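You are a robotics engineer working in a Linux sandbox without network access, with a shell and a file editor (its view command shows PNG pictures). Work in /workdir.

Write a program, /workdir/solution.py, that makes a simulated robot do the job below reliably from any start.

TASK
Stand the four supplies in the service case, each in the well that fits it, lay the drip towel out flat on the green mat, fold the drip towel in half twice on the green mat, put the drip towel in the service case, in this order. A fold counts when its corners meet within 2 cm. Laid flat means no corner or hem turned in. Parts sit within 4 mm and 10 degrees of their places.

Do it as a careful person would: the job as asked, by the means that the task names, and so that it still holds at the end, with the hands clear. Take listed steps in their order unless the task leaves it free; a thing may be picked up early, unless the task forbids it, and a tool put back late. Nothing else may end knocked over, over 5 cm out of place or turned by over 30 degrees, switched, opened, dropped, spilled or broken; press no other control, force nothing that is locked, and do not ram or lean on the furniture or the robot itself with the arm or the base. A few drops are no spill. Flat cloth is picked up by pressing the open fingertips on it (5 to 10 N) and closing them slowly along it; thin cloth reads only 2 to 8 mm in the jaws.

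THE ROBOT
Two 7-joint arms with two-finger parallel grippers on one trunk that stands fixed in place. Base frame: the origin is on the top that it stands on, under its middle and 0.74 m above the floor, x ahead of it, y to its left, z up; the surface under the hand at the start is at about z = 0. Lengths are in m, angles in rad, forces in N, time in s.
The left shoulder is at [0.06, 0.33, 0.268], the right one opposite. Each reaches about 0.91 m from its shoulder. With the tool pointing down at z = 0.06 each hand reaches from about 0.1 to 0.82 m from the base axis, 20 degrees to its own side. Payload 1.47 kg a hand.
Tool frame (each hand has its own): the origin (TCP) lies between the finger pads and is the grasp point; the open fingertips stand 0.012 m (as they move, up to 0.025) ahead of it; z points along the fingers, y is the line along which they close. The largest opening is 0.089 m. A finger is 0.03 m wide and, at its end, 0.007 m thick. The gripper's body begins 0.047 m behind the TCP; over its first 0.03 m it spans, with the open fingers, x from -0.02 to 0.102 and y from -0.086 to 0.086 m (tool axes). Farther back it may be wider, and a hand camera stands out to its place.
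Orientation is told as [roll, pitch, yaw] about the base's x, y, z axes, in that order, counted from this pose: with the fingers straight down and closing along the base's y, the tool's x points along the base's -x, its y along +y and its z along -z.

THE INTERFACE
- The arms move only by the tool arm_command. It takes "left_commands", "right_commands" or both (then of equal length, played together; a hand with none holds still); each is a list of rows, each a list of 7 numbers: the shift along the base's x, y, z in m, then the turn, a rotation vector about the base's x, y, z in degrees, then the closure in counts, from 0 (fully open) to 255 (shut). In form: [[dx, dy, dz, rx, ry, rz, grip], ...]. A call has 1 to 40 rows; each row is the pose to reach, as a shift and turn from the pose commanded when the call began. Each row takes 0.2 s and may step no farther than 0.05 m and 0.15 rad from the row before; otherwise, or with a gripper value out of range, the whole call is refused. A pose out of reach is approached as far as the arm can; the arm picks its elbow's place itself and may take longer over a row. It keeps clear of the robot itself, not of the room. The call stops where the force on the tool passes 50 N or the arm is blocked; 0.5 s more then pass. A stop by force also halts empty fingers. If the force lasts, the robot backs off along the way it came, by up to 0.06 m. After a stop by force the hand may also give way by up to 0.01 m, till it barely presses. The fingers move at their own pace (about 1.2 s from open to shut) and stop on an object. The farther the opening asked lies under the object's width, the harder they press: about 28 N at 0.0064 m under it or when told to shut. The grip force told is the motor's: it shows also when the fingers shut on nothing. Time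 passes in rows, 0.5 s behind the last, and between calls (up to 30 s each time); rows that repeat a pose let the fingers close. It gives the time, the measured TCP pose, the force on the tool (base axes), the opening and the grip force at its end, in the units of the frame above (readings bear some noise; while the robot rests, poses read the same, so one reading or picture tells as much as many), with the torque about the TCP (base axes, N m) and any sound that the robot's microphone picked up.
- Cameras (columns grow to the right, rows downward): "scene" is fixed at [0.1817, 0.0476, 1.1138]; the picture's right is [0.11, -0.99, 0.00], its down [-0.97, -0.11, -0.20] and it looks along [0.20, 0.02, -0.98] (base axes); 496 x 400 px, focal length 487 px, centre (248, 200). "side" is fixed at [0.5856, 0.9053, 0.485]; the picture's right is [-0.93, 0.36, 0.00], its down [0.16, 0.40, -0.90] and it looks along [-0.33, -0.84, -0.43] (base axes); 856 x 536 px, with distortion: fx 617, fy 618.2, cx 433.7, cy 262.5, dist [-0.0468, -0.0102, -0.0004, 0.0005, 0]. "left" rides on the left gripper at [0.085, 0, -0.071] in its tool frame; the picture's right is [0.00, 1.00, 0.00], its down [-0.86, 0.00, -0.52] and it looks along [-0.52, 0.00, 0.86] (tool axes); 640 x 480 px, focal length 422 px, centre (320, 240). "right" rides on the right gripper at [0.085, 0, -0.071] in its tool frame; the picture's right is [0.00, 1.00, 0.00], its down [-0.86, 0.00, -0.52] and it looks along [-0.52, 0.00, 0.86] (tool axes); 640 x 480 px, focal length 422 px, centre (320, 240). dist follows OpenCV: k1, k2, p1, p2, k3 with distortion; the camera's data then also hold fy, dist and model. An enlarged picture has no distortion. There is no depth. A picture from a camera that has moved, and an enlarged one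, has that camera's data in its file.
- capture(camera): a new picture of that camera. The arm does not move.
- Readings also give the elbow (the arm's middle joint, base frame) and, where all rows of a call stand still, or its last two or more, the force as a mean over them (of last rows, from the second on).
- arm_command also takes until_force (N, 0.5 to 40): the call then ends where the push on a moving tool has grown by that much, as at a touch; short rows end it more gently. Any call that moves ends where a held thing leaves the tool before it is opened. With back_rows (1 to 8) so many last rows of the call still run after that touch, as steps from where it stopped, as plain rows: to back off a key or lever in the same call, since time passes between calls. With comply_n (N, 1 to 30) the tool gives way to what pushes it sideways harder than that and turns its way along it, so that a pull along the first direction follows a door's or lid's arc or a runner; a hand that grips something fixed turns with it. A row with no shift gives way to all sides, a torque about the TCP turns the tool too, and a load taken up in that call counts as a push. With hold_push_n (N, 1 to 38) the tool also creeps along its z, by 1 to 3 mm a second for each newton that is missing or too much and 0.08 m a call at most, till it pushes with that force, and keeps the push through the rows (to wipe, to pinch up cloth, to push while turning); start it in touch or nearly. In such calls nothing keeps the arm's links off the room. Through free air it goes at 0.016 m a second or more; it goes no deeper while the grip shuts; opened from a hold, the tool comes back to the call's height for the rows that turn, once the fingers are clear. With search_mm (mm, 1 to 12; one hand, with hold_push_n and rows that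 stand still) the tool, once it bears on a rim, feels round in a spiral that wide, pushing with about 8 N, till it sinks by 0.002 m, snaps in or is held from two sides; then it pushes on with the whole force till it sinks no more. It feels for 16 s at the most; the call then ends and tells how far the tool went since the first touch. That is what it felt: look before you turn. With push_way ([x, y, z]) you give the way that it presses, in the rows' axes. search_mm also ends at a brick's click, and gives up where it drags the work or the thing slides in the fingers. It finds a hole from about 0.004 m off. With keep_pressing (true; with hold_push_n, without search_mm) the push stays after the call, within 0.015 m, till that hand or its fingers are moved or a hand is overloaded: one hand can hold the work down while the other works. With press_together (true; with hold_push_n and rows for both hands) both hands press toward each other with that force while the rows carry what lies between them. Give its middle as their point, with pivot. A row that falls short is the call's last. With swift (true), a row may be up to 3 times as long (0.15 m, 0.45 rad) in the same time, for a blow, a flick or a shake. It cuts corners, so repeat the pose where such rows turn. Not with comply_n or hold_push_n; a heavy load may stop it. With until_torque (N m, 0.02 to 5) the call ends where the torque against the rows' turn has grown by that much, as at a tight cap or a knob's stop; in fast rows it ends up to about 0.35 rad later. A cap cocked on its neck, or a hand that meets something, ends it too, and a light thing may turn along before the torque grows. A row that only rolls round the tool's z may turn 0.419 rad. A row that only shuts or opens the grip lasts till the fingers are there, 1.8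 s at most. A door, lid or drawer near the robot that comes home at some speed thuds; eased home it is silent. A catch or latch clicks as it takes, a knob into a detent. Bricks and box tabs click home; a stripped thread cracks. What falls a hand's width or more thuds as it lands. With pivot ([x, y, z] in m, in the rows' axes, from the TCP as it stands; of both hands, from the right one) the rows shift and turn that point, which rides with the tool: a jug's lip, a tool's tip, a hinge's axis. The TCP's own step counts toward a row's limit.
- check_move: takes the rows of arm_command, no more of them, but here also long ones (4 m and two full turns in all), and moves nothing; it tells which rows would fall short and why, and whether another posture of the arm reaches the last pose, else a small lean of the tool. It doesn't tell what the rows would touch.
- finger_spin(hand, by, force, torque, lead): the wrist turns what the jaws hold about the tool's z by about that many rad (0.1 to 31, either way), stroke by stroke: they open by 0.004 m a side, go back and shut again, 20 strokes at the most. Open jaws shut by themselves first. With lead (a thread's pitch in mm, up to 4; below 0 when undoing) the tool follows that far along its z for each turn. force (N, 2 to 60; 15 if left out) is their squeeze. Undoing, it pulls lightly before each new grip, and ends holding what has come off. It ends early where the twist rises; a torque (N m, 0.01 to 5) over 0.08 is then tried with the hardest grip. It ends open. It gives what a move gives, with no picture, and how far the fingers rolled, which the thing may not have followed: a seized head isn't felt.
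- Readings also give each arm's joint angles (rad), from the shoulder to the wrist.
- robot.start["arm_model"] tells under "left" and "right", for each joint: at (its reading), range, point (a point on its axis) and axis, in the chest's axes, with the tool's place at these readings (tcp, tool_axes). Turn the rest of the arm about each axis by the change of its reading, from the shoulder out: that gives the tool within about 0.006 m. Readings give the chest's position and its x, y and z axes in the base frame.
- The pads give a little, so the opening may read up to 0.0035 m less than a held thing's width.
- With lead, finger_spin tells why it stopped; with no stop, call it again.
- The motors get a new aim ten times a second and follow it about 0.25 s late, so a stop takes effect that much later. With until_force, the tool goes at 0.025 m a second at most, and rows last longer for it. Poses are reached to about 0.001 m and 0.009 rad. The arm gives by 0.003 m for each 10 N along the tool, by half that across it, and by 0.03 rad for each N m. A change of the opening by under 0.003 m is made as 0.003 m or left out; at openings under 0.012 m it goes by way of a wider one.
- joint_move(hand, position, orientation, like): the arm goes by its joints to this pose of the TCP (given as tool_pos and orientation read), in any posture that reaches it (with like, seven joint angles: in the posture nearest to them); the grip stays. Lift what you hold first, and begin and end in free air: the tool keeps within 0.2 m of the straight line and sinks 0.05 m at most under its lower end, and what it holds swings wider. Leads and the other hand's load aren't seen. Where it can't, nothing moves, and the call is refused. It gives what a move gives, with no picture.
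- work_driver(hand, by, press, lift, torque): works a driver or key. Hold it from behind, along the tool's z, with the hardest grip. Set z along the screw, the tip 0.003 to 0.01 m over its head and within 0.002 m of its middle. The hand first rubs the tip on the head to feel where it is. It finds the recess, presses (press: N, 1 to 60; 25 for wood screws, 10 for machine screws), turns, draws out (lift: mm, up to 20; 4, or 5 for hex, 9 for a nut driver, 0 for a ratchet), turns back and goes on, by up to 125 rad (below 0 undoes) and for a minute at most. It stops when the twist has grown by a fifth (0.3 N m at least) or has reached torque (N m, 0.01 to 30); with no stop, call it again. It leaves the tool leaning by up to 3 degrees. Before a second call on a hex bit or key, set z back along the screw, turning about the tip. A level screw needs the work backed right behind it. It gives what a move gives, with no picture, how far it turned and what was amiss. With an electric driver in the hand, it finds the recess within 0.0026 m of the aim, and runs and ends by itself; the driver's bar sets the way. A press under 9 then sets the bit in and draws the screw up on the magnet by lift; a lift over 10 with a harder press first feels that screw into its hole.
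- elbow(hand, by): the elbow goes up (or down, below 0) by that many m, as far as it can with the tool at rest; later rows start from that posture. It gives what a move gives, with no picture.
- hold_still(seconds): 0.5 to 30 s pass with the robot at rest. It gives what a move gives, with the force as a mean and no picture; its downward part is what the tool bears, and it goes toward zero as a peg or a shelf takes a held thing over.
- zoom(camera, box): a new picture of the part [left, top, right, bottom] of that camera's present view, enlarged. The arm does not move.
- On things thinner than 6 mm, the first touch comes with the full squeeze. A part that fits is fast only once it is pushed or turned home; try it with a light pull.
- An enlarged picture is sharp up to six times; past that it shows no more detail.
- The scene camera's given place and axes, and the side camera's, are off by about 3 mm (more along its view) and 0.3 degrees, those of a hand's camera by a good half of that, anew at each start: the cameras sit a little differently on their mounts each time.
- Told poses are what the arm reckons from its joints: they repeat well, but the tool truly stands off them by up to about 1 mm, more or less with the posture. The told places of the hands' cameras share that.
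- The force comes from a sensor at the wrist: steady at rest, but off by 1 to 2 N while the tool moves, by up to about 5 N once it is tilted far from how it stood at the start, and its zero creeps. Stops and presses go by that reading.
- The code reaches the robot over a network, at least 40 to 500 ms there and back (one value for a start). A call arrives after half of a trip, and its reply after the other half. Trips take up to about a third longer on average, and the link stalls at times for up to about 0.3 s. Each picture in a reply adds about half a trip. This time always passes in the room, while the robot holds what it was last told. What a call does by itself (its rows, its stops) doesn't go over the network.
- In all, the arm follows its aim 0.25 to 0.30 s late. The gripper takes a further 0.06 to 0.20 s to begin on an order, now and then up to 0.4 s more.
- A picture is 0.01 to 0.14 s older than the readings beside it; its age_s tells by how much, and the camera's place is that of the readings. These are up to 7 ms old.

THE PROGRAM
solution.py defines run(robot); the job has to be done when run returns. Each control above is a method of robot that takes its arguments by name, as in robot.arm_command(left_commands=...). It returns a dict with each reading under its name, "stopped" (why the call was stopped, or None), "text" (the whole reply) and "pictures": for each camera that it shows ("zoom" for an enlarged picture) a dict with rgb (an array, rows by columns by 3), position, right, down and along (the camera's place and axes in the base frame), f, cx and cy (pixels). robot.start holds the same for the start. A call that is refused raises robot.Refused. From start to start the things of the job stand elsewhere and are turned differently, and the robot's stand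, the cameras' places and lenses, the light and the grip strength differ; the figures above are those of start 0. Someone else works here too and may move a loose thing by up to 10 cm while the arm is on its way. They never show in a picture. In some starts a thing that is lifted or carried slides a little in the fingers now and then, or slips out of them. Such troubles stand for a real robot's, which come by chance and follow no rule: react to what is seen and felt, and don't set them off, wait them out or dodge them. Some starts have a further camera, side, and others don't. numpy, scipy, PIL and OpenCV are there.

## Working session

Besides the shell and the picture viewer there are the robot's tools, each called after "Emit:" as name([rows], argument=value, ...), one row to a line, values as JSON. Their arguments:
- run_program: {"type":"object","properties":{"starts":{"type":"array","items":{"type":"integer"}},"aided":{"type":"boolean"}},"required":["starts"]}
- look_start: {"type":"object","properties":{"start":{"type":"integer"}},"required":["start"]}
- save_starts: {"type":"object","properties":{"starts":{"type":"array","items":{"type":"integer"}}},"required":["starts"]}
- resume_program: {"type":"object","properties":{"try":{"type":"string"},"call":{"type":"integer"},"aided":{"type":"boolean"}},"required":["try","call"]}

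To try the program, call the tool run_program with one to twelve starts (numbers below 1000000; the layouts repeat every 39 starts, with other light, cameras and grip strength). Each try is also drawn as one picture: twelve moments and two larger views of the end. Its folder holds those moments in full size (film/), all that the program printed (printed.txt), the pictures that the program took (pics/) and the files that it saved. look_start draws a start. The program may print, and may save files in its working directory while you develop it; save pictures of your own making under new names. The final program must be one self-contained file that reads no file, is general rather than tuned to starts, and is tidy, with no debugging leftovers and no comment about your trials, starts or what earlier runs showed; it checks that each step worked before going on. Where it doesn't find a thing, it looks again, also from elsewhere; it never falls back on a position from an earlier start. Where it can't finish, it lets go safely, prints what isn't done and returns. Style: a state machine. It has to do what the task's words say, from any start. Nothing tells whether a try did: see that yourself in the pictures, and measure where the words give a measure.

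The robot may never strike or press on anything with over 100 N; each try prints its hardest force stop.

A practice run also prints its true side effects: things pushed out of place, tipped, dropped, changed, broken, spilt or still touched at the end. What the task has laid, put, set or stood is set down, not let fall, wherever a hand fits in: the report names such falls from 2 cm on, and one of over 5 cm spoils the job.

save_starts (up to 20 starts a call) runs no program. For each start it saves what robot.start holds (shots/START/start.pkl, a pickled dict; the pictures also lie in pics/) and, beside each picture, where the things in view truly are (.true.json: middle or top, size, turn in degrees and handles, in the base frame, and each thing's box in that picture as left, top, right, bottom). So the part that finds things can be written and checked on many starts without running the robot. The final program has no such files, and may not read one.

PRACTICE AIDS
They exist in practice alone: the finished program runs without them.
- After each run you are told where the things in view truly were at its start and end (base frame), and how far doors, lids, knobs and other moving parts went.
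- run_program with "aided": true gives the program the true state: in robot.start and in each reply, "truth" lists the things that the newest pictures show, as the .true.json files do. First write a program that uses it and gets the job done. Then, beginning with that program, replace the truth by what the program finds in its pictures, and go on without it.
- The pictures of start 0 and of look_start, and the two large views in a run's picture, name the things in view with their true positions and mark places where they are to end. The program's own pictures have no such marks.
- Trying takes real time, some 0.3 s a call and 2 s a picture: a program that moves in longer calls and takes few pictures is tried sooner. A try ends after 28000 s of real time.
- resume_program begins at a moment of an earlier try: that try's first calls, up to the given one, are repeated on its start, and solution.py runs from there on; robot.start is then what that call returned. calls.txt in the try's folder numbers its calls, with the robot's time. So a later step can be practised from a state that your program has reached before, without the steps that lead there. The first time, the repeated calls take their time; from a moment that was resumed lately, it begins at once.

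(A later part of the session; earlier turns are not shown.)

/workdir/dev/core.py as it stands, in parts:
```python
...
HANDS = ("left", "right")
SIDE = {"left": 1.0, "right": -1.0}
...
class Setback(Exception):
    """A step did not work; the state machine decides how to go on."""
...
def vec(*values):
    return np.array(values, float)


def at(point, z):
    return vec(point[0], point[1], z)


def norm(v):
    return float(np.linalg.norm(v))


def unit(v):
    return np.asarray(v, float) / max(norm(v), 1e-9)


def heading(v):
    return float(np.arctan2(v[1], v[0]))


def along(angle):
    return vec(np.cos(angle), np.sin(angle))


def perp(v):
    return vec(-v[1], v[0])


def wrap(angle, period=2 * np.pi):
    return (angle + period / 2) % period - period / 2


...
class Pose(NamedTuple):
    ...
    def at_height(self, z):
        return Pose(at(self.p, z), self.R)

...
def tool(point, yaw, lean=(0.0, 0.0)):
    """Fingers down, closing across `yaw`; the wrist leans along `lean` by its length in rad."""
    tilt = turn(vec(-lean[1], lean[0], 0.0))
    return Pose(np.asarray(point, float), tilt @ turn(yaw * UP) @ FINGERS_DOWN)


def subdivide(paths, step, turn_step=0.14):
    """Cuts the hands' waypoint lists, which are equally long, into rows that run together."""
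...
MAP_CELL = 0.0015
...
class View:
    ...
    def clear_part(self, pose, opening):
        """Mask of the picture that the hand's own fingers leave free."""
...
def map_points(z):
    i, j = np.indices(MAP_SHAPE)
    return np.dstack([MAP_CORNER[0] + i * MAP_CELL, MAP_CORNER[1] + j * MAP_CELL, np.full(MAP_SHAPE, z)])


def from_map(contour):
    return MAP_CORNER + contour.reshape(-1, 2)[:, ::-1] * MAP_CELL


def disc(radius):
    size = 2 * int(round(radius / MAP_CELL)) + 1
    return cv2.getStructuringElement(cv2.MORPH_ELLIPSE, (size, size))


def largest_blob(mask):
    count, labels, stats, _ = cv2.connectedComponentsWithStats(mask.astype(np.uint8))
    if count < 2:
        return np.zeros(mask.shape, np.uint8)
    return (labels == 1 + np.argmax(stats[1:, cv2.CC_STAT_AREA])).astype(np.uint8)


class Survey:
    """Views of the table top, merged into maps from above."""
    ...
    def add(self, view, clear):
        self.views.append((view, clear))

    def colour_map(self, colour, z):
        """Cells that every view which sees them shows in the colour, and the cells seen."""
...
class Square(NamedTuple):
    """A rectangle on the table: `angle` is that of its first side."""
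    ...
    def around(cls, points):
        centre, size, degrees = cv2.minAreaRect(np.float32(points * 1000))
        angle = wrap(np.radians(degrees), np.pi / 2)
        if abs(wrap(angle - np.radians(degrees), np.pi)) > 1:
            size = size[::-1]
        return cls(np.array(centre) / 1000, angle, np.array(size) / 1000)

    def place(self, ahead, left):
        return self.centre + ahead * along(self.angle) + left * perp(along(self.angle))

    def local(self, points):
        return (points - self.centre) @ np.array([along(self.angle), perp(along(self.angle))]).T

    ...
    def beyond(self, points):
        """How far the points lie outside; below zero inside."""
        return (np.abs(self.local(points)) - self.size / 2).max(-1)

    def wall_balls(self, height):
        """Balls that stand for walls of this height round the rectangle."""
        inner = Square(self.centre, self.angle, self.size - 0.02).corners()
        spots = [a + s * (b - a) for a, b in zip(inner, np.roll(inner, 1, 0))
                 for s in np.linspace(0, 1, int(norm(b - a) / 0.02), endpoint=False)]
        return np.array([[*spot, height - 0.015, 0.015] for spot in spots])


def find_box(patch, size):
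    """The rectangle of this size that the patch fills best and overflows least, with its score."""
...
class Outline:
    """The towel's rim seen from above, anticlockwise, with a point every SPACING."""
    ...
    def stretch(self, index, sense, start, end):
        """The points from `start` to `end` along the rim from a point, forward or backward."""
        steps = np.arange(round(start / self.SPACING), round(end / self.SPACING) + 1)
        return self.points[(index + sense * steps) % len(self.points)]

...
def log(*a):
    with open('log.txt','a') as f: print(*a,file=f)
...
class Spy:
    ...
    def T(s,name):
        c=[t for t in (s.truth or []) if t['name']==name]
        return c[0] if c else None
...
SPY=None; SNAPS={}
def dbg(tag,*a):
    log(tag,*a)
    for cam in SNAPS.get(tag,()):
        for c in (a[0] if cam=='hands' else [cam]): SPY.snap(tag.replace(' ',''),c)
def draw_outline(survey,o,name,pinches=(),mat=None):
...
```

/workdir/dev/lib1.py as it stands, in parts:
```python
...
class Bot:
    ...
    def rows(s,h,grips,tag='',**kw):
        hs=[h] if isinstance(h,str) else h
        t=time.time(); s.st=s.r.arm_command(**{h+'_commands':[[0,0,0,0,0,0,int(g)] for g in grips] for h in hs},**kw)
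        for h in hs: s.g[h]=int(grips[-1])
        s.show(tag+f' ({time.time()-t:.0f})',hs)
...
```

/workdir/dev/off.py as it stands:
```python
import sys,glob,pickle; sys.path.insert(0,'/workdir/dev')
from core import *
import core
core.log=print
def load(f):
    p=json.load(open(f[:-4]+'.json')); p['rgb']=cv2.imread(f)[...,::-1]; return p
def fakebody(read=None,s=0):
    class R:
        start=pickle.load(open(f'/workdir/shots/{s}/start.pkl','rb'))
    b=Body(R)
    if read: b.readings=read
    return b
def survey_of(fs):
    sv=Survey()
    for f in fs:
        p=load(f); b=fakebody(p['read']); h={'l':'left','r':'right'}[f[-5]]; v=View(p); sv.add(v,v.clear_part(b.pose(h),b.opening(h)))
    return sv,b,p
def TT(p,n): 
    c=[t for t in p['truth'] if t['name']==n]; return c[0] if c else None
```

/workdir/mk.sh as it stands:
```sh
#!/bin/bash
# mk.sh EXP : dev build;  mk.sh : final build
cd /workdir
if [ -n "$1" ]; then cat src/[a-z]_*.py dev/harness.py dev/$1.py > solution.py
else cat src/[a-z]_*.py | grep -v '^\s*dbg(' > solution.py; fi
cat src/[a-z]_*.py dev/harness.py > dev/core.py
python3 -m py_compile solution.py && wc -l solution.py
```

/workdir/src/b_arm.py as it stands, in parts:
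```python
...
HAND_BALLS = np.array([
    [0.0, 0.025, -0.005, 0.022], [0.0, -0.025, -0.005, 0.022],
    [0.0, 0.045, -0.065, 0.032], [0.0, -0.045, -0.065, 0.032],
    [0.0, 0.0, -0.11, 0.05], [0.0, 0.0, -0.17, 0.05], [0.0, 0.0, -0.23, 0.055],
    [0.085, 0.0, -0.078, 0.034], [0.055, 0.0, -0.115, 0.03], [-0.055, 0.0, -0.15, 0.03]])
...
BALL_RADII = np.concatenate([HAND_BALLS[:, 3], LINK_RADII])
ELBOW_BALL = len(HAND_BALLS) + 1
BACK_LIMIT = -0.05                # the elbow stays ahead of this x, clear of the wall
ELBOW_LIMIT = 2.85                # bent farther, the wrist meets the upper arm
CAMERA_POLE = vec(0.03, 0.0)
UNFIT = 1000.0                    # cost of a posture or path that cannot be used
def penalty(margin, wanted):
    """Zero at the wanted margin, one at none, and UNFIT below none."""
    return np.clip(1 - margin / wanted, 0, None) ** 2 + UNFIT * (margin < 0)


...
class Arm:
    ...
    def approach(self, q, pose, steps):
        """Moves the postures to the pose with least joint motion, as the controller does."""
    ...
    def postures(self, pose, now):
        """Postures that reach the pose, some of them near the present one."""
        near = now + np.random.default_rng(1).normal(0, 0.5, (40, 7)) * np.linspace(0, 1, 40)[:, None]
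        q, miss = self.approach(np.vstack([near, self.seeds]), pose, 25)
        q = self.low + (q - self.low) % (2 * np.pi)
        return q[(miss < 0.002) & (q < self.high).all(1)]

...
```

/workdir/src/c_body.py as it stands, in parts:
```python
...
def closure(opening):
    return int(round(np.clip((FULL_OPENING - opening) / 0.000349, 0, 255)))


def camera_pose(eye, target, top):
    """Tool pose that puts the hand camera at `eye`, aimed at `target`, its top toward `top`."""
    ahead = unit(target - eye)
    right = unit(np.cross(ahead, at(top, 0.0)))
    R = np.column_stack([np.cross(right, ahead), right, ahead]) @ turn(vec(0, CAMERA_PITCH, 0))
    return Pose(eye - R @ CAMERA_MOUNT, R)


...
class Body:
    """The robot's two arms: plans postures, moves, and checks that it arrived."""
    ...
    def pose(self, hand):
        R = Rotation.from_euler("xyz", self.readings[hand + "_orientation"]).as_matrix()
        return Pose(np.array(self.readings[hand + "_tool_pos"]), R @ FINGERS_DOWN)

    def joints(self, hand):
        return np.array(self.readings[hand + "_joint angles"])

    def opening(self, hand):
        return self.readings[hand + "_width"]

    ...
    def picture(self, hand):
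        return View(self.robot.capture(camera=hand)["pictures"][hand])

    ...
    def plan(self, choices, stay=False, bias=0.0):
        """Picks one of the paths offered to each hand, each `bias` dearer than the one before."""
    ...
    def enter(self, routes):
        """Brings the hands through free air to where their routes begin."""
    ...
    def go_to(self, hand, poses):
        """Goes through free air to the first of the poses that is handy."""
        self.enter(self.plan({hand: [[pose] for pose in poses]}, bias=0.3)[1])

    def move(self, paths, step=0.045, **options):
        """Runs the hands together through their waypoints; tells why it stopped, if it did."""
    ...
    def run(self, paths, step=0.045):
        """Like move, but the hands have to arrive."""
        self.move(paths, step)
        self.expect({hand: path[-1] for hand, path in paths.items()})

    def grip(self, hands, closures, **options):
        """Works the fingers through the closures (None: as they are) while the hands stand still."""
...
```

View /workdir/dev/m0.png

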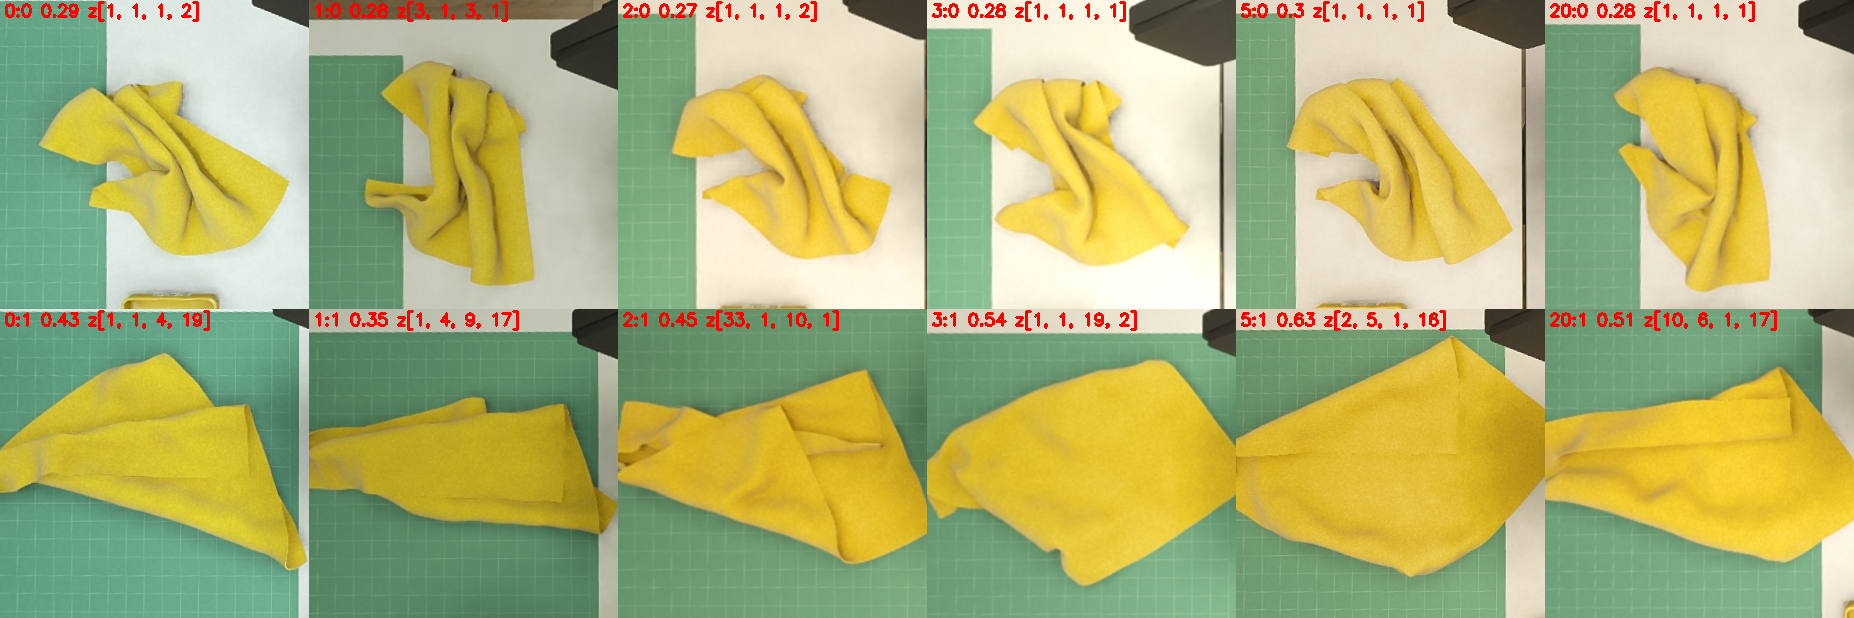

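```bash
cd /workdir && cp src/e_towel.py dev/old_e_towel.py && cat > src/e_towel.py <<'E'
# ---------------------------------------------------------------- the towel

TOWEL = 0.31                      # side of the towel
SCRAP_TRAY = vec(0.095, 0.103)    # a tray of the towel's colour
CORNER_BERTH = 0.058              # pinches keep this far from the corners, which would stay creased
NARROWEST_HOLD = 0.105            # least distance between the two hands
PINCH_FORCE = 7.0
HOVER = 0.13
TOUCH = 0.031                     # tool height at which half-open fingertips are just off the table
LAID = 0.033                      # tool height at which held cloth is let go


class Pinch(NamedTuple):
    """Where to take the cloth, the line along which the fingers close, and their opening."""
    point: np.ndarray
    way: np.ndarray
    opening: float

    def yaws(self):
        return [heading(self.way) + sense * np.pi / 2 for sense in (1, -1)]


class Stage(NamedTuple):
    """A waypoint of held cloth: the hold's middle, the share of its swing done, the wrists' lean."""
    middle: np.ndarray
    height: float
    share: float = 1.0
    lean: np.ndarray = vec(0, 0)


class Hem(NamedTuple):
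    """A straight stretch of the outline that leaves a corner, forward (1) or backward (-1)."""
    outline: Outline
    corner: Corner
    sense: int

    def length(self):
        return self.corner.lengths[self.sense < 0]

    def pinch(self, distance):
        points = self.outline.stretch(self.corner.index, self.sense, max(distance - 0.016, 0), distance + 0.016)
        inward = self.sense * perp(unit(points[-1] - points[0]))
        return Pinch(points.mean(0) + 0.013 * inward, inward, 0.044)

    def reach(self):
        return min(self.length() - 0.014, TOWEL - CORNER_BERTH)

    def pinches(self):
        return self.pinch(min(CORNER_BERTH, self.reach() - NARROWEST_HOLD)), self.pinch(self.reach())


def hems(outline):
    return [Hem(outline, corner, sense) for corner in outline.corners for sense in (1, -1)]


def skew(corner):
    return abs(corner.angle - np.pi / 2)


def long_hems(outline):
    """Hems that leave a square corner and have room for both hands, the likeliest first."""
    def promise(hem):
        return hem.reach() + 0.3 * min(hem.corner.lengths + (0.15,)) - 0.15 * skew(hem.corner)
    return sorted((hem for hem in hems(outline) if skew(hem.corner) < np.radians(20)
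                   and hem.reach() > NARROWEST_HOLD + 0.045), key=promise, reverse=True)


def tip_hems(outline):
    """Hems beside the points that stick out, the likeliest true corners first."""
    def promise(hem):
        square = skew(hem.corner) < np.radians(20)
        return (norm(hem.corner.point - outline.centre) + 0.3 * min(hem.length(), 0.12)
                + square * (0.02 + 0.3 * min(hem.corner.lengths + (0.1,))))
    return sorted(hems(outline), key=promise, reverse=True)


def carry_paths(pinches, stages, swing):
    """For each hand, the ways to come down on its pinch, carry it through the stages, and leave."""
    middle = np.mean([pinch.point for pinch in pinches.values()], axis=0)
    choices = {hand: [] for hand in pinches}
    for hand, pinch in pinches.items():
        span = norm(pinch.point - middle)
        splay = np.clip(5 * (0.1 - span), 0, 0.25) if span else 0.0
        for yaw in pinch.yaws():
            path = []
            for stage in [Stage(middle, z, 0.0) for z in (HOVER, TOUCH + 0.015 * splay, 0.07)] + stages:
                out = along(heading(pinch.point - middle) + stage.share * swing)
                path.append(tool(at(stage.middle + span * out, stage.height), yaw + stage.share * swing,
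                                 stage.lean + splay * out))
            choices[hand].append(path + [path[-1].at_height(HOVER)])
    return choices


class TowelWork:
    """Looks at the towel and handles it."""

    def __init__(self, body):
        self.body = body
        self.mat = None
        self.scrap_tray = None

    def watch(self, centre, height=0.5):
        """Both hands step aside and look at the table round `centre`."""
        body, survey = self.body, Survey()
        for hand in sorted(HANDS, key=lambda h: -SIDE[h] * (body.pose(h).p[1] - centre[1])):
            side = SIDE[hand]
            eyes = [vec(0.4, centre[1] + side * out, height) for out in (0.18, 0.28, 0.38, 0.48)]
            body.go_to(hand, [camera_pose(eye, at(centre, 0) + vec(0, side * 0.03, 0), vec(0, -side))
                              for eye in eyes])
        if min(body.opening(hand) for hand in HANDS) < 0.085:
            body.grip(HANDS, [0])
        for hand in HANDS:
            view = body.picture(hand)
            survey.add(view, view.clear_part(body.pose(hand), body.opening(hand)))
        return survey

    def step_aside(self, hand):
        side = SIDE[hand]
        self.body.go_to(hand, [tool(vec(0.42, side * 0.52, 0.36), side * yaw, vec(-0.3, side * 0.3))
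                               for yaw in (1.6, 2.4)])

    def find_mat(self, survey):
        patch = cv2.morphologyEx(survey.colour_map(green, 0.0)[0].astype(np.uint8), cv2.MORPH_CLOSE, disc(0.004))
        patch = largest_blob(cv2.morphologyEx(patch, cv2.MORPH_OPEN, disc(0.006)))
        if patch.sum() * MAP_CELL ** 2 < 0.03:
            raise Setback("the mat is not in view")
        self.mat = Square.around(from_map(cv2.findNonZero(patch)))

    def outline(self, survey):
        patch, seen = survey.colour_map(yellow, 0.003)
        cells = map_points(0)[..., :2]
        patch &= self.mat.local(cells)[..., 0] < self.mat.size[0] / 2 + 0.035
        patch = ndimage.binary_fill_holes(patch)
        score, tray = find_box(patch, SCRAP_TRAY)
        if score > 0.68 and self.mat.beyond(tray.centre) > 0.03:
            self.scrap_tray = tray
            self.body.obstacles["scrap tray"] = tray.wall_balls(0.025)
        if self.scrap_tray:
            patch &= self.scrap_tray.beyond(cells) > 0.01
        patch = patch.astype(np.uint8)
        core = largest_blob(cv2.morphologyEx(patch, cv2.MORPH_OPEN, disc(0.01)))
        if core.sum() * MAP_CELL ** 2 < 0.012:
            raise Setback("the towel is not in view")
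        blob = largest_blob(patch & cv2.dilate(core, disc(0.022)))
        return Outline(blob), seen[cv2.dilate(blob, disc(0.005)) > 0].all()

    def find_towel(self, centre):
        for _ in range(3):
            self.survey = self.watch(centre)
            outline, whole = self.outline(self.survey)
            if whole:
                break
            centre = outline.centre
        return outline

    def plan_carry(self, pinches, stages, swing):
        """The cheaper way of sharing the pinches between the hands: its cost, routes and pinches."""
        plans = []
        for hands in itertools.permutations(HANDS, len(pinches)):
            share = dict(zip(hands, pinches))
            plans.append((*self.body.plan(carry_paths(share, stages, swing)), share))
        dbg('plans', [round(p[0], 1) for p in plans])
        return min(plans, key=lambda plan: plan[0])

    def carry(self, routes, pinches, high):
        """Pinches the cloth up, takes it through `high` stages in the air, and lays it down."""
        body, hands = self.body, list(pinches)

        def leg(first, last):
            return {hand: routes[hand].path[first:last] for hand in hands}

        body.enter(routes)
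        body.grips.update({hand: closure(pinches[hand].opening) for hand in hands})
        body.move(leg(1, 2), 0.025)
        body.grip(hands, [None] * 4 + [255, 255], hold_push_n=PINCH_FORCE)
        body.run(leg(2, 3), 0.025)
        dbg('pinched', hands)
        self.check_hold(hands)
        body.run(leg(3, 3 + high))
        dbg('hung', hands)
        self.check_hold(hands)
        body.run(leg(3 + high, -1), 0.03)
        self.check_hold(hands)
        body.grip(hands, [closure(0.035)])
        body.run(leg(-1, None), 0.025)

    def check_hold(self, hands):
        if min(self.body.opening(hand) for hand in hands) < 0.0007:
            raise Setback("the towel is not in the fingers")

    def hang_and_drag(self, pinches):
        """Lifts the towel by one point and draws it down across the mat, to trail behind."""
        self.step_aside("left")
        start, end = self.mat.place(-0.06, 0.1), self.mat.place(0.12, -0.42)
        way, inward = unit(end - start), unit(self.body.arms["right"].shoulder[:2] - start)
        for pinch in pinches:
            stages = [Stage(pinch.point + 0.4 * (start - pinch.point), 0.3, 0.4, 0.2 * inward),
                      Stage(start, 0.43, 1, 0.4 * inward), Stage(end - 0.17 * way, 0.1), Stage(end, 0.06), Stage(end, LAID)]
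            paths = sum((carry_paths({"right": pinch}, stages, swing)["right"] for swing in (0, 1, -1)), [])
            cost, routes = self.body.plan({"right": paths}, bias=0.02)
            dbg('drag plan', cost)
            if routes:
                return self.carry(routes, {"right": pinch}, 2)
        raise Setback("no point of the towel is within reach")

    def plan_spread(self, hem, side_room):
        """Plans to hang the towel by a hem and draw it toward the robot, the same face up."""
        first, second = hem.pinches()
        ahead, way = along(self.mat.angle), unit(second.point - first.point)
        swing = wrap(heading(ahead) - heading(hem.sense * perp(way)))
        if abs(swing) > np.radians(125):
            return UNFIT, None, None
        middle = (first.point + second.point) / 2
        left = side_room + hem.sense * (TOWEL / 2 - (middle - hem.corner.point) @ way)
        far, end = self.mat.place(0.27, left), self.mat.place(0.02 - TOWEL / 2, left)
        top = TOWEL + 0.04
        stages = [Stage(middle + 0.2 * (far - middle), 0.2, 0.25),
                  Stage(middle + 0.5 * (far - middle), top, 0.65, -0.3 * ahead),
                  Stage(far, top, 1, -0.6 * ahead), Stage(far, top - 0.06, 1, -0.6 * ahead),
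                  Stage(far + 0.65 * (end - far), 0.1, 1, -0.2 * ahead), Stage(end, 0.05), Stage(end, LAID)]
        return self.plan_carry((first, second), stages, swing)

    def plan_fold(self, box, axis, end, way, insets, opening):
        """Plans to lift the middle line across `axis` of the box, and draw it down along `way` to `end`."""
        across = along(box.angle + axis * np.pi / 2)
        line = perp(across)
        pinches = [Pinch(box.centre + sense * (box.size[1 - axis] / 2 - inset) * line, across, opening)
                   for sense, inset in zip((1, -1), insets)]
        middle, top = (pinches[0].point + pinches[1].point) / 2, TOWEL / 2 + 0.045
        far = end - (TOWEL / 2 + 0.05) * way
        stages = [Stage(middle, top, 0), Stage(far, top), Stage(far + 0.6 * (end - far), 0.07), Stage(end, LAID + 0.002)]
        return self.plan_carry(pinches, stages, wrap(heading(way) - heading(across), np.pi))


E
cat > dev/exp10.py <<'E'
def corners(tag):
    t=SPY.T('drip towel')
    if not t: return log(tag,'none')
    C=np.array(t['own_corners']); log(tag,t['lies_open'],'top',t['top_z'],'z',[int(round(z*1000)) for z in C[:,2]],'d',[int(round(1000*norm((C[i]-C[j])[:2]))) for i,j in ((0,1),(1,2),(2,3),(3,0),(0,2),(1,3))],(C[:,:2]*1000).astype(int).tolist())
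    return t
def recover(b):
    low=[h for h in HANDS if b.opening(h)>0.0007 and b.opening(h)<0.02]
    if low and max(b.pose(h).p[2] for h in low)>0.08:
        b.move({h:[Pose(vec(min(b.pose(h).p[0],0.5),*b.pose(h).p[1:]),b.pose(h).R),Pose(vec(min(b.pose(h).p[0],0.42),b.pose(h).p[1],0.06),b.pose(h).R)] for h in HANDS if b.opening(h)<0.02})
    b.grip(HANDS,[150]); b.move({h:[b.pose(h).at_height(max(0.14,b.pose(h).p[2]))] for h in HANDS})
def experiment(spy,S):
    b=Body(spy); w=TowelWork(b); spy.tag='watch'
    sv=w.watch(vec(0.38,-0.06)); w.find_mat(sv); w.find_mat(w.watch(w.mat.centre)); log('mat',w.mat,spy.T('green mat'))
    c=w.mat.place(0,-0.25); flat=False; last=None
    for i in range(9):
        try:
            o=w.find_towel(c); c=w.mat.place(0,-0.03); t=corners(f'towel{i}')
            H=long_hems(o); routes=None
            if t['lies_open']>=0.955 and last=='spread': flat=True
            if not flat and i<8:
                for hem in H[:4]:
                    cost,routes,pp=w.plan_spread(hem,-0.02)
                    if routes: break
            tips=[h.pinch(min(CORNER_BERTH,max(h.length()-0.014,0.045))) for h in tip_hems(o)[:4]]
            draw_outline(w.survey,o,f'o{i}.png',None if flat else pp.values() if routes else tips[:1],w.mat)
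            if flat or i==8: break
            if routes: last='spread'; log('act spread',round(hem.length(),3)); w.carry(routes,pp,3)
            else: last='drag'; log('act drag'); c=w.mat.place(0,-0.15); w.hang_and_drag(tips)
        except Setback as e:
            log('SETBACK',e); recover(b); last=None
    if not flat: return
    SNAPS['pinched']=['hands']; spy.tag='fold'
    ahead=along(w.mat.angle)
    cost,r,pp=w.plan_fold(o.box,0,w.mat.place(0.09,-0.02),ahead,(0.022,0.022),0.034); w.carry(r,pp,1)
    o=w.find_towel(w.mat.centre); corners('fold1'); draw_outline(w.survey,o,'p1.png',None,w.mat)
    cost,r,pp=w.plan_fold(o.box,1,w.mat.place(0.02,0.06),perp(ahead),(0.018,0.024),0.034); w.carry(r,pp,1)
    o=w.find_towel(w.mat.centre); corners('fold2'); draw_outline(w.survey,o,'p2.png',None,w.mat)
E
./mk.sh exp10; cat > dev/t.py <<'E'
from off import *
import time
for s in (0,16,26,20):
    d=f'/workdir/runs/009_start{s}/'
    import re
    L=open(d+'log.txt').read().split('\n'); pics=[]
    for l in L:
        m=re.search(r'(x\d+_watch_[lr])',l)
        if m: pics.append(m.group(1))
        if l.startswith('towel'): pics.append('|')
    groups=[g.split()[-2:] for g in ' '.join(pics).split('|') if g.strip()]
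    core.dbg=lambda *a:print('   ',*a)
    w=None
    for k,g in enumerate(groups[:5]):
        sv,b,p=survey_of([d+f+'.png' for f in g]); w=TowelWork(b); m=TT(p,'green mat'); w.mat=Square(np.array(m['top'][:2]),0,vec(.42,.42))
        o=w.outline(sv)[0]; print(s,k,[round(h.length(),3) for h in long_hems(o)])
        for hem in long_hems(o)[:2]:
            t=time.time(); c,r,pp=w.plan_spread(hem,-0.02); print('  ',round(c,2),round(time.time()-t,1), r and {h:x.path[-1].p for h,x in r.items()})
E
cd dev && python3 t.py
```

```text
972 solution.py
0 0 [np.float64(0.232), np.float64(0.17), np.float64(0.166)]
    plans [1000.0, np.float64(4.1)]
   4.14 0.9 {'right': array([ 0.235, -0.128,  0.13 ]), 'left': array([ 0.235, -0.01 ,  0.13 ])}
   1000.0 0.0 None
0 1 [np.float64(0.258), np.float64(0.176)]
   1000.0 0.0 None
    plans [1000.0, 1000.0]
   1000.0 0.9 None
0 2 [np.float64(0.218)]
   1000.0 0.0 None
0 3 [np.float64(0.28), np.float64(0.276)]
    plans [1000.0, 1000.0]
   1000.0 0.9 None
    plans [np.float64(4.2), 1000.0]
   4.23 0.7 {'left': array([0.235, 0.096, 0.13 ]), 'right': array([ 0.235, -0.099,  0.13 ])}
0 4 []
16 0 [np.float64(0.206)]
    plans [1000.0, 1000.0]
   1000.0 0.6 None
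16 1 [np.float64(0.324), np.float64(0.322), np.float64(0.166)]
   1000.0 0.0 None
   1000.0 0.0 None
16 2 [np.float64(0.31), np.float64(0.31), np.float64(0.234), np.float64(0.322), np.float64(0.322)]
   1000.0 0.0 None
   1000.0 0.0 None
16 3 [np.float64(0.312), np.float64(0.31), np.float64(0.306), np.float64(0.316), np.float64(0.314), np.float64(0.304), np.float64(0.3), np.float64(0.314)]
    plans [np.float64(1.3), 1000.0]
   1.26 0.9 {'left': array([ 0.235, -0.007,  0.13 ]), 'right': array([ 0.235, -0.198,  0.13 ])}
    plans [1000.0, np.float64(5.3)]
   5.29 1.2 {'right': array([ 0.235, -0.203,  0.13 ]), 'left': array([ 0.235, -0.01 ,  0.13 ])}
16 4 [np.float64(0.316), np.float64(0.292), np.float64(0.304), np.float64(0.29), np.float64(0.288), np.float64(0.3), np.float64(0.294), np.float64(0.316)]
   1000.0 0.0 None
    plans [1000.0, np.float64(6.1)]
   6.06 0.8 {'right': array([ 0.235, -0.204,  0.13 ]), 'left': array([ 0.235, -0.012,  0.13 ])}
26 0 []
26 1 [np.float64(0.31), np.float64(0.31), np.float64(0.23)]
    plans [1000.0, np.float64(4.6)]
   4.55 0.9 {'right': array([ 0.235, -0.306,  0.13 ]), 'left': array([ 0.235, -0.125,  0.13 ])}
    plans [np.float64(4.5), 1000.0]
   4.54 0.8 {'left': array([ 0.235, -0.107,  0.13 ]), 'right': array([ 0.235, -0.288,  0.13 ])}
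26 2 [np.float64(0.308), np.float64(0.306), np.float64(0.232), np.float64(0.17), np.float64(0.214)]
   1000.0 0.0 None
   1000.0 0.0 None
26 3 [np.float64(0.3), np.float64(0.31), np.float64(0.31), np.float64(0.312), np.float64(0.314), np.float64(0.298), np.float64(0.31), np.float64(0.31)]
    plans [1000.0, 1000.0]
   1000.0 0.8 None
    plans [1000.0, 1000.0]
   1000.0 0.9 None
26 4 [np.float64(0.314), np.float64(0.298), np.float64(0.308), np.float64(0.314), np.float64(0.298), np.float64(0.31), np.float64(0.308), np.float64(0.308)]
   1000.0 0.0 None
    plans [1000.0, 1000.0]
   1000.0 0.8 None
20 0 [np.float64(0.166)]
    plans [1000.0, 1000.0]
   1000.0 0.8 None
20 1 [np.float64(0.298), np.float64(0.296), np.float64(0.176), np.float64(0.174)]
   1000.0 0.0 None
    plans [np.float64(4.4), 1000.0]
   4.41 0.9 {'left': array([0.185, 0.146, 0.13 ]), 'right': array([ 0.185, -0.048,  0.13 ])}
20 2 [np.float64(0.308), np.float64(0.31), np.float64(0.31), np.float64(0.282), np.float64(0.192), np.float64(0.192)]
    plans [1000.0, 1000.0]
   1000.0 0.6 None
   1000.0 0.0 None
20 3 [np.float64(0.31), np.float64(0.316), np.float64(0.306), np.float64(0.3), np.float64(0.316), np.float64(0.196)]
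   1000.0 0.0 None
    plans [1000.0, 1000.0]
   1000.0 0.5 None
20 4 [np.float64(0.31), np.float64(0.308), np.float64(0.308), np.float64(0.302), np.float64(0.314), np.float64(0.202)]
   1000.0 0.0 None
    plans [1000.0, 1000.0]
   1000.0 0.6 None
```

```bash
cd /workdir && cat >> dev/off.py <<'E'
import re
def groups_of(d):
    pics=[]
    for l in open(d+'log.txt').read().split('\n'):
        m=re.search(r'(x\d+_(watch|fold)_[lr])',l)
        if m: pics.append(m.group(1))
        if l.startswith(('towel','fold1','fold2')): pics.append('|')
    return [[d+f+'.png' for f in g.split()[-2:]] for g in ' '.join(pics).split('|') if g.strip()]
def terms(arm,q):
    balls=arm.balls(q); elbow,links=balls[:,ELBOW_BALL],balls[:,ELBOW_BALL:]; outer=np.r_[:len(HAND_BALLS),-2,-1]; T={}
    m=np.minimum(q-arm.low,arm.high-q)
    for j in range(7): T[f'q{j+1}']=penalty(m[:,j]-0.04,0.35)
    T['q4max']=penalty(ELBOW_LIMIT-q[:,3],0.3); T['back']=penalty(balls[...,0].min(1)-BACK_LIMIT,0.1); T['low']=penalty(links[...,2].min(1)-0.17,0.08)
    T['elbowy']=0.3*penalty(arm.side*elbow[:,1]-0.05,0.28); T['elbowz']=0.3*penalty(elbow[:,2]-0.17,0.3)
    T['pole']=penalty((np.linalg.norm(balls[...,:2]-CAMERA_POLE,axis=2)-BALL_RADII).min(1)-0.05,0.04)
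    for k,foot in enumerate((arm.shoulder,arm.shoulder*vec(1,-1,1))):
        o=balls[:,outer]-foot; o[...,2]=np.maximum(o[...,2],0); T[f'col{k}']=penalty((np.linalg.norm(o,axis=2)-BALL_RADII[outer]).min(1)-0.075,0.06)
    return T
def why(b,h,path):
    arm=b.arms[h]; rows=subdivide({h:path},0.06,0.2)[h]; q=arm.postures(rows[0],b.joints(h))
    if not len(q): return 'no IK'
    H=[]
    for p in rows:
        m,miss=arm.approach(q,p,2); T=terms(arm,m); T['jerk']=penalty(0.7-np.abs(m-q).max(1),0.45); T['miss']=UNFIT*(miss>0.003); H.append(T); q=m
    tot=np.array([sum(T.values()) for T in H]); first=np.where((tot>=UNFIT).any(0),(tot>=UNFIT).argmax(0),999)
    i=np.argmax(first-np.minimum(tot.max(0),50)*0.01); k=first[i] if first[i]<999 else tot[:,i].argmax()
    return f"row {k}/{len(rows)} at {rows[k].p} "+str({n:round(float(v[i]),1) for n,v in H[k].items() if v[i]>0.15})
E
cat > dev/t.py <<'E'
from off import *
core.dbg=lambda *a:None
for s,k in ((16,3),(26,3),(20,3),(0,3)):
    g=groups_of(f'/workdir/runs/009_start{s}/')[k]
    sv,b,p=survey_of(g); w=TowelWork(b); m=TT(p,'green mat'); w.mat=Square(np.array(m['top'][:2]),0,vec(.42,.42))
    o=w.outline(sv)[0]
    def pc(pinches,stages,swing):
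        print(s,'swing',round(np.degrees(swing)),[x.point for x in pinches])
        for hands in itertools.permutations(HANDS):
            sh=dict(zip(hands,pinches)); ch=carry_paths(sh,stages,swing)
            if ch['left'][0][-1].p[1]<ch['right'][0][-1].p[1]: continue
            print('  cost',b.plan(ch)[0])
            for h in ch:
                for P in ch[h]: print('    ',h,why(b,h,P))
        return UNFIT,None,None
    w.plan_carry=pc; seen=set()
    for hem in long_hems(o):
        key=tuple(np.round(hem.pinch(0.15).point/0.05))
        if key not in seen: w.plan_spread(hem,-0.02)
        seen.add(key)
E
cd dev && python3 t.py
```

```text
16 swing 1 [array([ 0.246, -0.009]), array([ 0.242, -0.199])]
  cost 1.2569410393097462
     left row 0/28 at [ 0.246 -0.009  0.13 ] {}
     left row 25/28 at [ 0.235 -0.007  0.033] {}
     right row 0/28 at [ 0.242 -0.199  0.13 ] {'back': 0.3}
     right row 0/28 at [ 0.242 -0.199  0.13 ] {'back': 0.3}
16 swing 90 [array([0.294, 0.033]), array([0.487, 0.032])]
  cost 5.285310151566413
     right row 25/28 at [ 0.235 -0.203  0.033] {'q4max': 0.5}
     right row 23/28 at [ 0.282 -0.203  0.067] {'q4': 0.2, 'q4max': 1001.4, 'elbowz': 0.2}
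     left row 2/28 at [0.487 0.032 0.031] {}
     left row 25/28 at [ 0.235 -0.01   0.033] {}
16 swing -90 [array([ 0.478, -0.253]), array([ 0.287, -0.253])]
  cost 1000.0
     right row 24/28 at [ 0.235 -0.203  0.05 ] {'q5': 1001.5}
     right row 27/28 at [ 0.235 -0.203  0.13 ] {'back': 0.3}
     left row 2/28 at [ 0.287 -0.253  0.031] {}
     left row 12/28 at [ 0.551 -0.055  0.35 ] {'q7': 1002.4}
26 swing -91 [array([ 0.295, -0.348]), array([ 0.488, -0.346])]
  cost 1000.0
     left row 25/28 at [ 0.235 -0.107  0.033] {'q2': 0.6, 'low': 1.0, 'elbowz': 0.3}
     left row 1/28 at [ 0.295 -0.348  0.081] {'elbowy': 0.3, 'pole': 0.9, 'miss': 1000.0}
     right row 22/28 at [ 0.329 -0.3    0.083] {'q4': 0.3, 'q4max': 1001.7, 'back': 1001.3, 'col0': 0.3}
     right row 25/28 at [ 0.235 -0.3    0.033] {'q4max': 0.8, 'col0': 0.3}
26 swing 1 [array([ 0.245, -0.299]), array([ 0.248, -0.109])]
  cost 1000.0
     right row 11/28 at [ 0.492 -0.301  0.35 ] {'q5': 1001.1, 'jerk': 1001.2, 'miss': 1000.0}
     right row 26/28 at [ 0.235 -0.302  0.082] {'q5': 0.2, 'q4max': 0.4, 'col0': 0.3, 'jerk': 0.2, 'miss': 1000.0}
     left row 14/28 at [ 0.64  -0.112  0.35 ] {}
     left row 25/28 at [ 0.235 -0.112  0.033] {}
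26 swing 90 [array([ 0.489, -0.065]), array([ 0.297, -0.063])]
  cost 1000.0
     left row 14/28 at [ 0.64  -0.106  0.35 ] {}
     left row 25/28 at [ 0.235 -0.106  0.033] {}
     right row 25/28 at [ 0.235 -0.299  0.033] {'q4max': 1001.0, 'col0': 0.3}
     right row 22/28 at [ 0.329 -0.299  0.083] {'q4': 0.2, 'q4max': 1001.5, 'back': 0.2, 'col0': 0.2}
20 swing 111 [array([0.426, 0.117]), array([0.248, 0.187])]
  cost 1000.0
     left row 28/29 at [0.185 0.143 0.13 ] {'back': 0.4}
     left row 27/29 at [0.185 0.143 0.082] {'q5': 0.3, 'jerk': 1001.7, 'miss': 1000.0}
     right row 11/29 at [0.403 0.026 0.35 ] {'q6': 0.7}
     right row 25/29 at [ 0.185 -0.047  0.05 ] {'q4max': 0.3}
20 swing 3 [array([0.189, 0.142]), array([ 0.181, -0.049])]
  cost 6.146628014722648
     left row 26/28 at [0.185 0.143 0.082] {'q1': 0.6, 'q5': 0.3, 'jerk': 1001.8, 'miss': 1000.0}
     left row 10/28 at [0.389 0.143 0.35 ] {'q6': 0.7}
     right row 2/28 at [ 0.181 -0.049  0.031] {'pole': 0.3}
     right row 9/28 at [ 0.355 -0.049  0.312] {'q5': 0.3}
20 swing 111 [array([0.241, 0.188]), array([0.418, 0.12 ])]
  cost 1000.0
     right row 11/29 at [0.4   0.023 0.35 ] {'q6': 0.6}
     right row 25/29 at [ 0.185 -0.056  0.05 ] {'q4max': 0.4}
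     left row 28/29 at [0.185 0.133 0.13 ] {'back': 0.4}
     left row 28/29 at [0.185 0.133 0.13 ] {'q5': 0.2, 'miss': 1000.0}
20 swing -67 [array([ 0.297, -0.136]), array([ 0.187, -0.089])]
  cost 1000.0
     right row 23/26 at [ 0.185 -0.053  0.033] {'pole': 0.3}
     right row 25/26 at [ 0.185 -0.053  0.13 ] {'back': 0.3}
     left row 24/28 at [0.185 0.067 0.05 ] {'q4max': 1001.3, 'elbowz': 0.2}
     left row 0/28 at [ 0.187 -0.089  0.13 ] {'pole': 1001.1}
0 swing 20 [array([ 0.31 , -0.063]), array([0.375, 0.118])]
  cost 1000.0
     right row 23/27 at [ 0.235 -0.105  0.05 ] {'q7': 0.7, 'q4max': 1001.3}
     right row 24/27 at [ 0.235 -0.105  0.033] {'q4max': 0.6}
     left row 23/26 at [0.235 0.087 0.033] {'q4max': 0.4}
     left row 23/26 at [0.235 0.087 0.033] {'q4max': 1001.0}
```

```bash
cd /workdir && ls . src dev runs | head -120 && wc -l src/* && cat mk.sh && cat src/a_geometry.py
```

```text
.:
__pycache__
dev
mk.sh
pics
runs
shots
solution.py
src
start0

dev:
__pycache__
core.py
exp1.py
exp10.py
exp2.py
exp3.py
exp4.py
exp5.py
exp6.py
exp7.py
exp8.py
exp9.py
harness.py
hi.py
kin.py
lg.sh
lib0.py
lib1.py
lib7.py
m0.png
m1.png
mont.py
off.py
old_e_towel.py
ov.py
t.py
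tab.py
variant.py
xs.py

runs:
003_start0
004_start0
004_start3
004_start5
005_start0
005_start1
005_start10
005_start2
005_start3
005_start36
005_start4
005_start5
005_start6
005_start7
005_start8
005_start9
006_start0
006_start1
006_start2
006_start3
006_start4
006_start5
006_start6
006_start7
006_start8
007_start0
007_start5
008_start0
008_start1
008_start13
008_start20
008_start36
008_start5
009_start0
009_start1
009_start13
009_start16
009_start2
009_start20
009_start26
009_start3
009_start36
009_start4
009_start5
009_start6
010_start16
011_start16
012_start16
013_start16
014_start16
015_start16
016_start16

src:
a_geometry.py
b_arm.py
c_body.py
d_vision.py
e_towel.py
  102 src/a_geometry.py
  147 src/b_arm.py
  167 src/c_body.py
  213 src/d_vision.py
  234 src/e_towel.py
  863 total
#!/bin/bash
# mk.sh EXP : dev build;  mk.sh : final build
cd /workdir
if [ -n "$1" ]; then cat src/[a-z]_*.py dev/harness.py dev/$1.py > solution.py
else cat src/[a-z]_*.py | grep -v '^\s*dbg(' > solution.py; fi
cat src/[a-z]_*.py dev/harness.py > dev/core.py
python3 -m py_compile solution.py && wc -l solution.py
"""Stands four supplies in a service case, then spreads, folds and stows a drip towel."""
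import itertools
from typing import NamedTuple

import cv2
import numpy as np
from scipy import ndimage
from scipy.optimize import least_squares
from scipy.spatial.transform import Rotation

HANDS = ("left", "right")
SIDE = {"left": 1.0, "right": -1.0}
OTHER = {"left": "right", "right": "left"}
UP = np.array([0.0, 0.0, 1.0])


class Setback(Exception):
    """A step did not work; the state machine decides how to go on."""


# ---------------------------------------------------------------- geometry

def vec(*values):
    return np.array(values, float)


def at(point, z):
    return vec(point[0], point[1], z)


def norm(v):
    return float(np.linalg.norm(v))


def unit(v):
    return np.asarray(v, float) / max(norm(v), 1e-9)


def heading(v):
    return float(np.arctan2(v[1], v[0]))


def along(angle):
    return vec(np.cos(angle), np.sin(angle))


def perp(v):
    return vec(-v[1], v[0])


def wrap(angle, period=2 * np.pi):
    return (angle + period / 2) % period - period / 2


def turn(rotvec):
    return Rotation.from_rotvec(rotvec).as_matrix()


def rotvec_between(start, end):
    return Rotation.from_matrix(end @ start.T).as_rotvec()


FINGERS_DOWN = np.diag([-1.0, 1.0, -1.0])


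class Pose(NamedTuple):
    p: np.ndarray
    R: np.ndarray

    def shifted(self, shift):
        return Pose(self.p + shift, self.R)

    def raised(self, height):
        return Pose(self.p + height * UP, self.R)

    def at_height(self, z):
        return Pose(at(self.p, z), self.R)

    def toward(self, other, share):
        spin = turn(share * rotvec_between(self.R, other.R))
        return Pose(self.p + share * (other.p - self.p), spin @ self.R)


def tool(point, yaw, lean=(0.0, 0.0)):
    """Fingers down, closing across `yaw`; the wrist leans along `lean` by its length in rad."""
    tilt = turn(vec(-lean[1], lean[0], 0.0))
    return Pose(np.asarray(point, float), tilt @ turn(yaw * UP) @ FINGERS_DOWN)


def subdivide(paths, step, turn_step=0.14):
    """Cuts the hands' waypoint lists, which are equally long, into rows that run together."""
    rows = {hand: [path[0]] for hand, path in paths.items()}
    for i in range(1, len(next(iter(paths.values())))):
        legs = [(path[i - 1], path[i]) for path in paths.values()]
        count = max(max(norm(b.p - a.p) / step, norm(rotvec_between(a.R, b.R)) / turn_step)
                    for a, b in legs)
        count = max(1, int(np.ceil(count)))
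        for hand, (a, b) in zip(paths, legs):
            rows[hand] += [a.toward(b, k / count) for k in range(1, count + 1)]
    return rows
```

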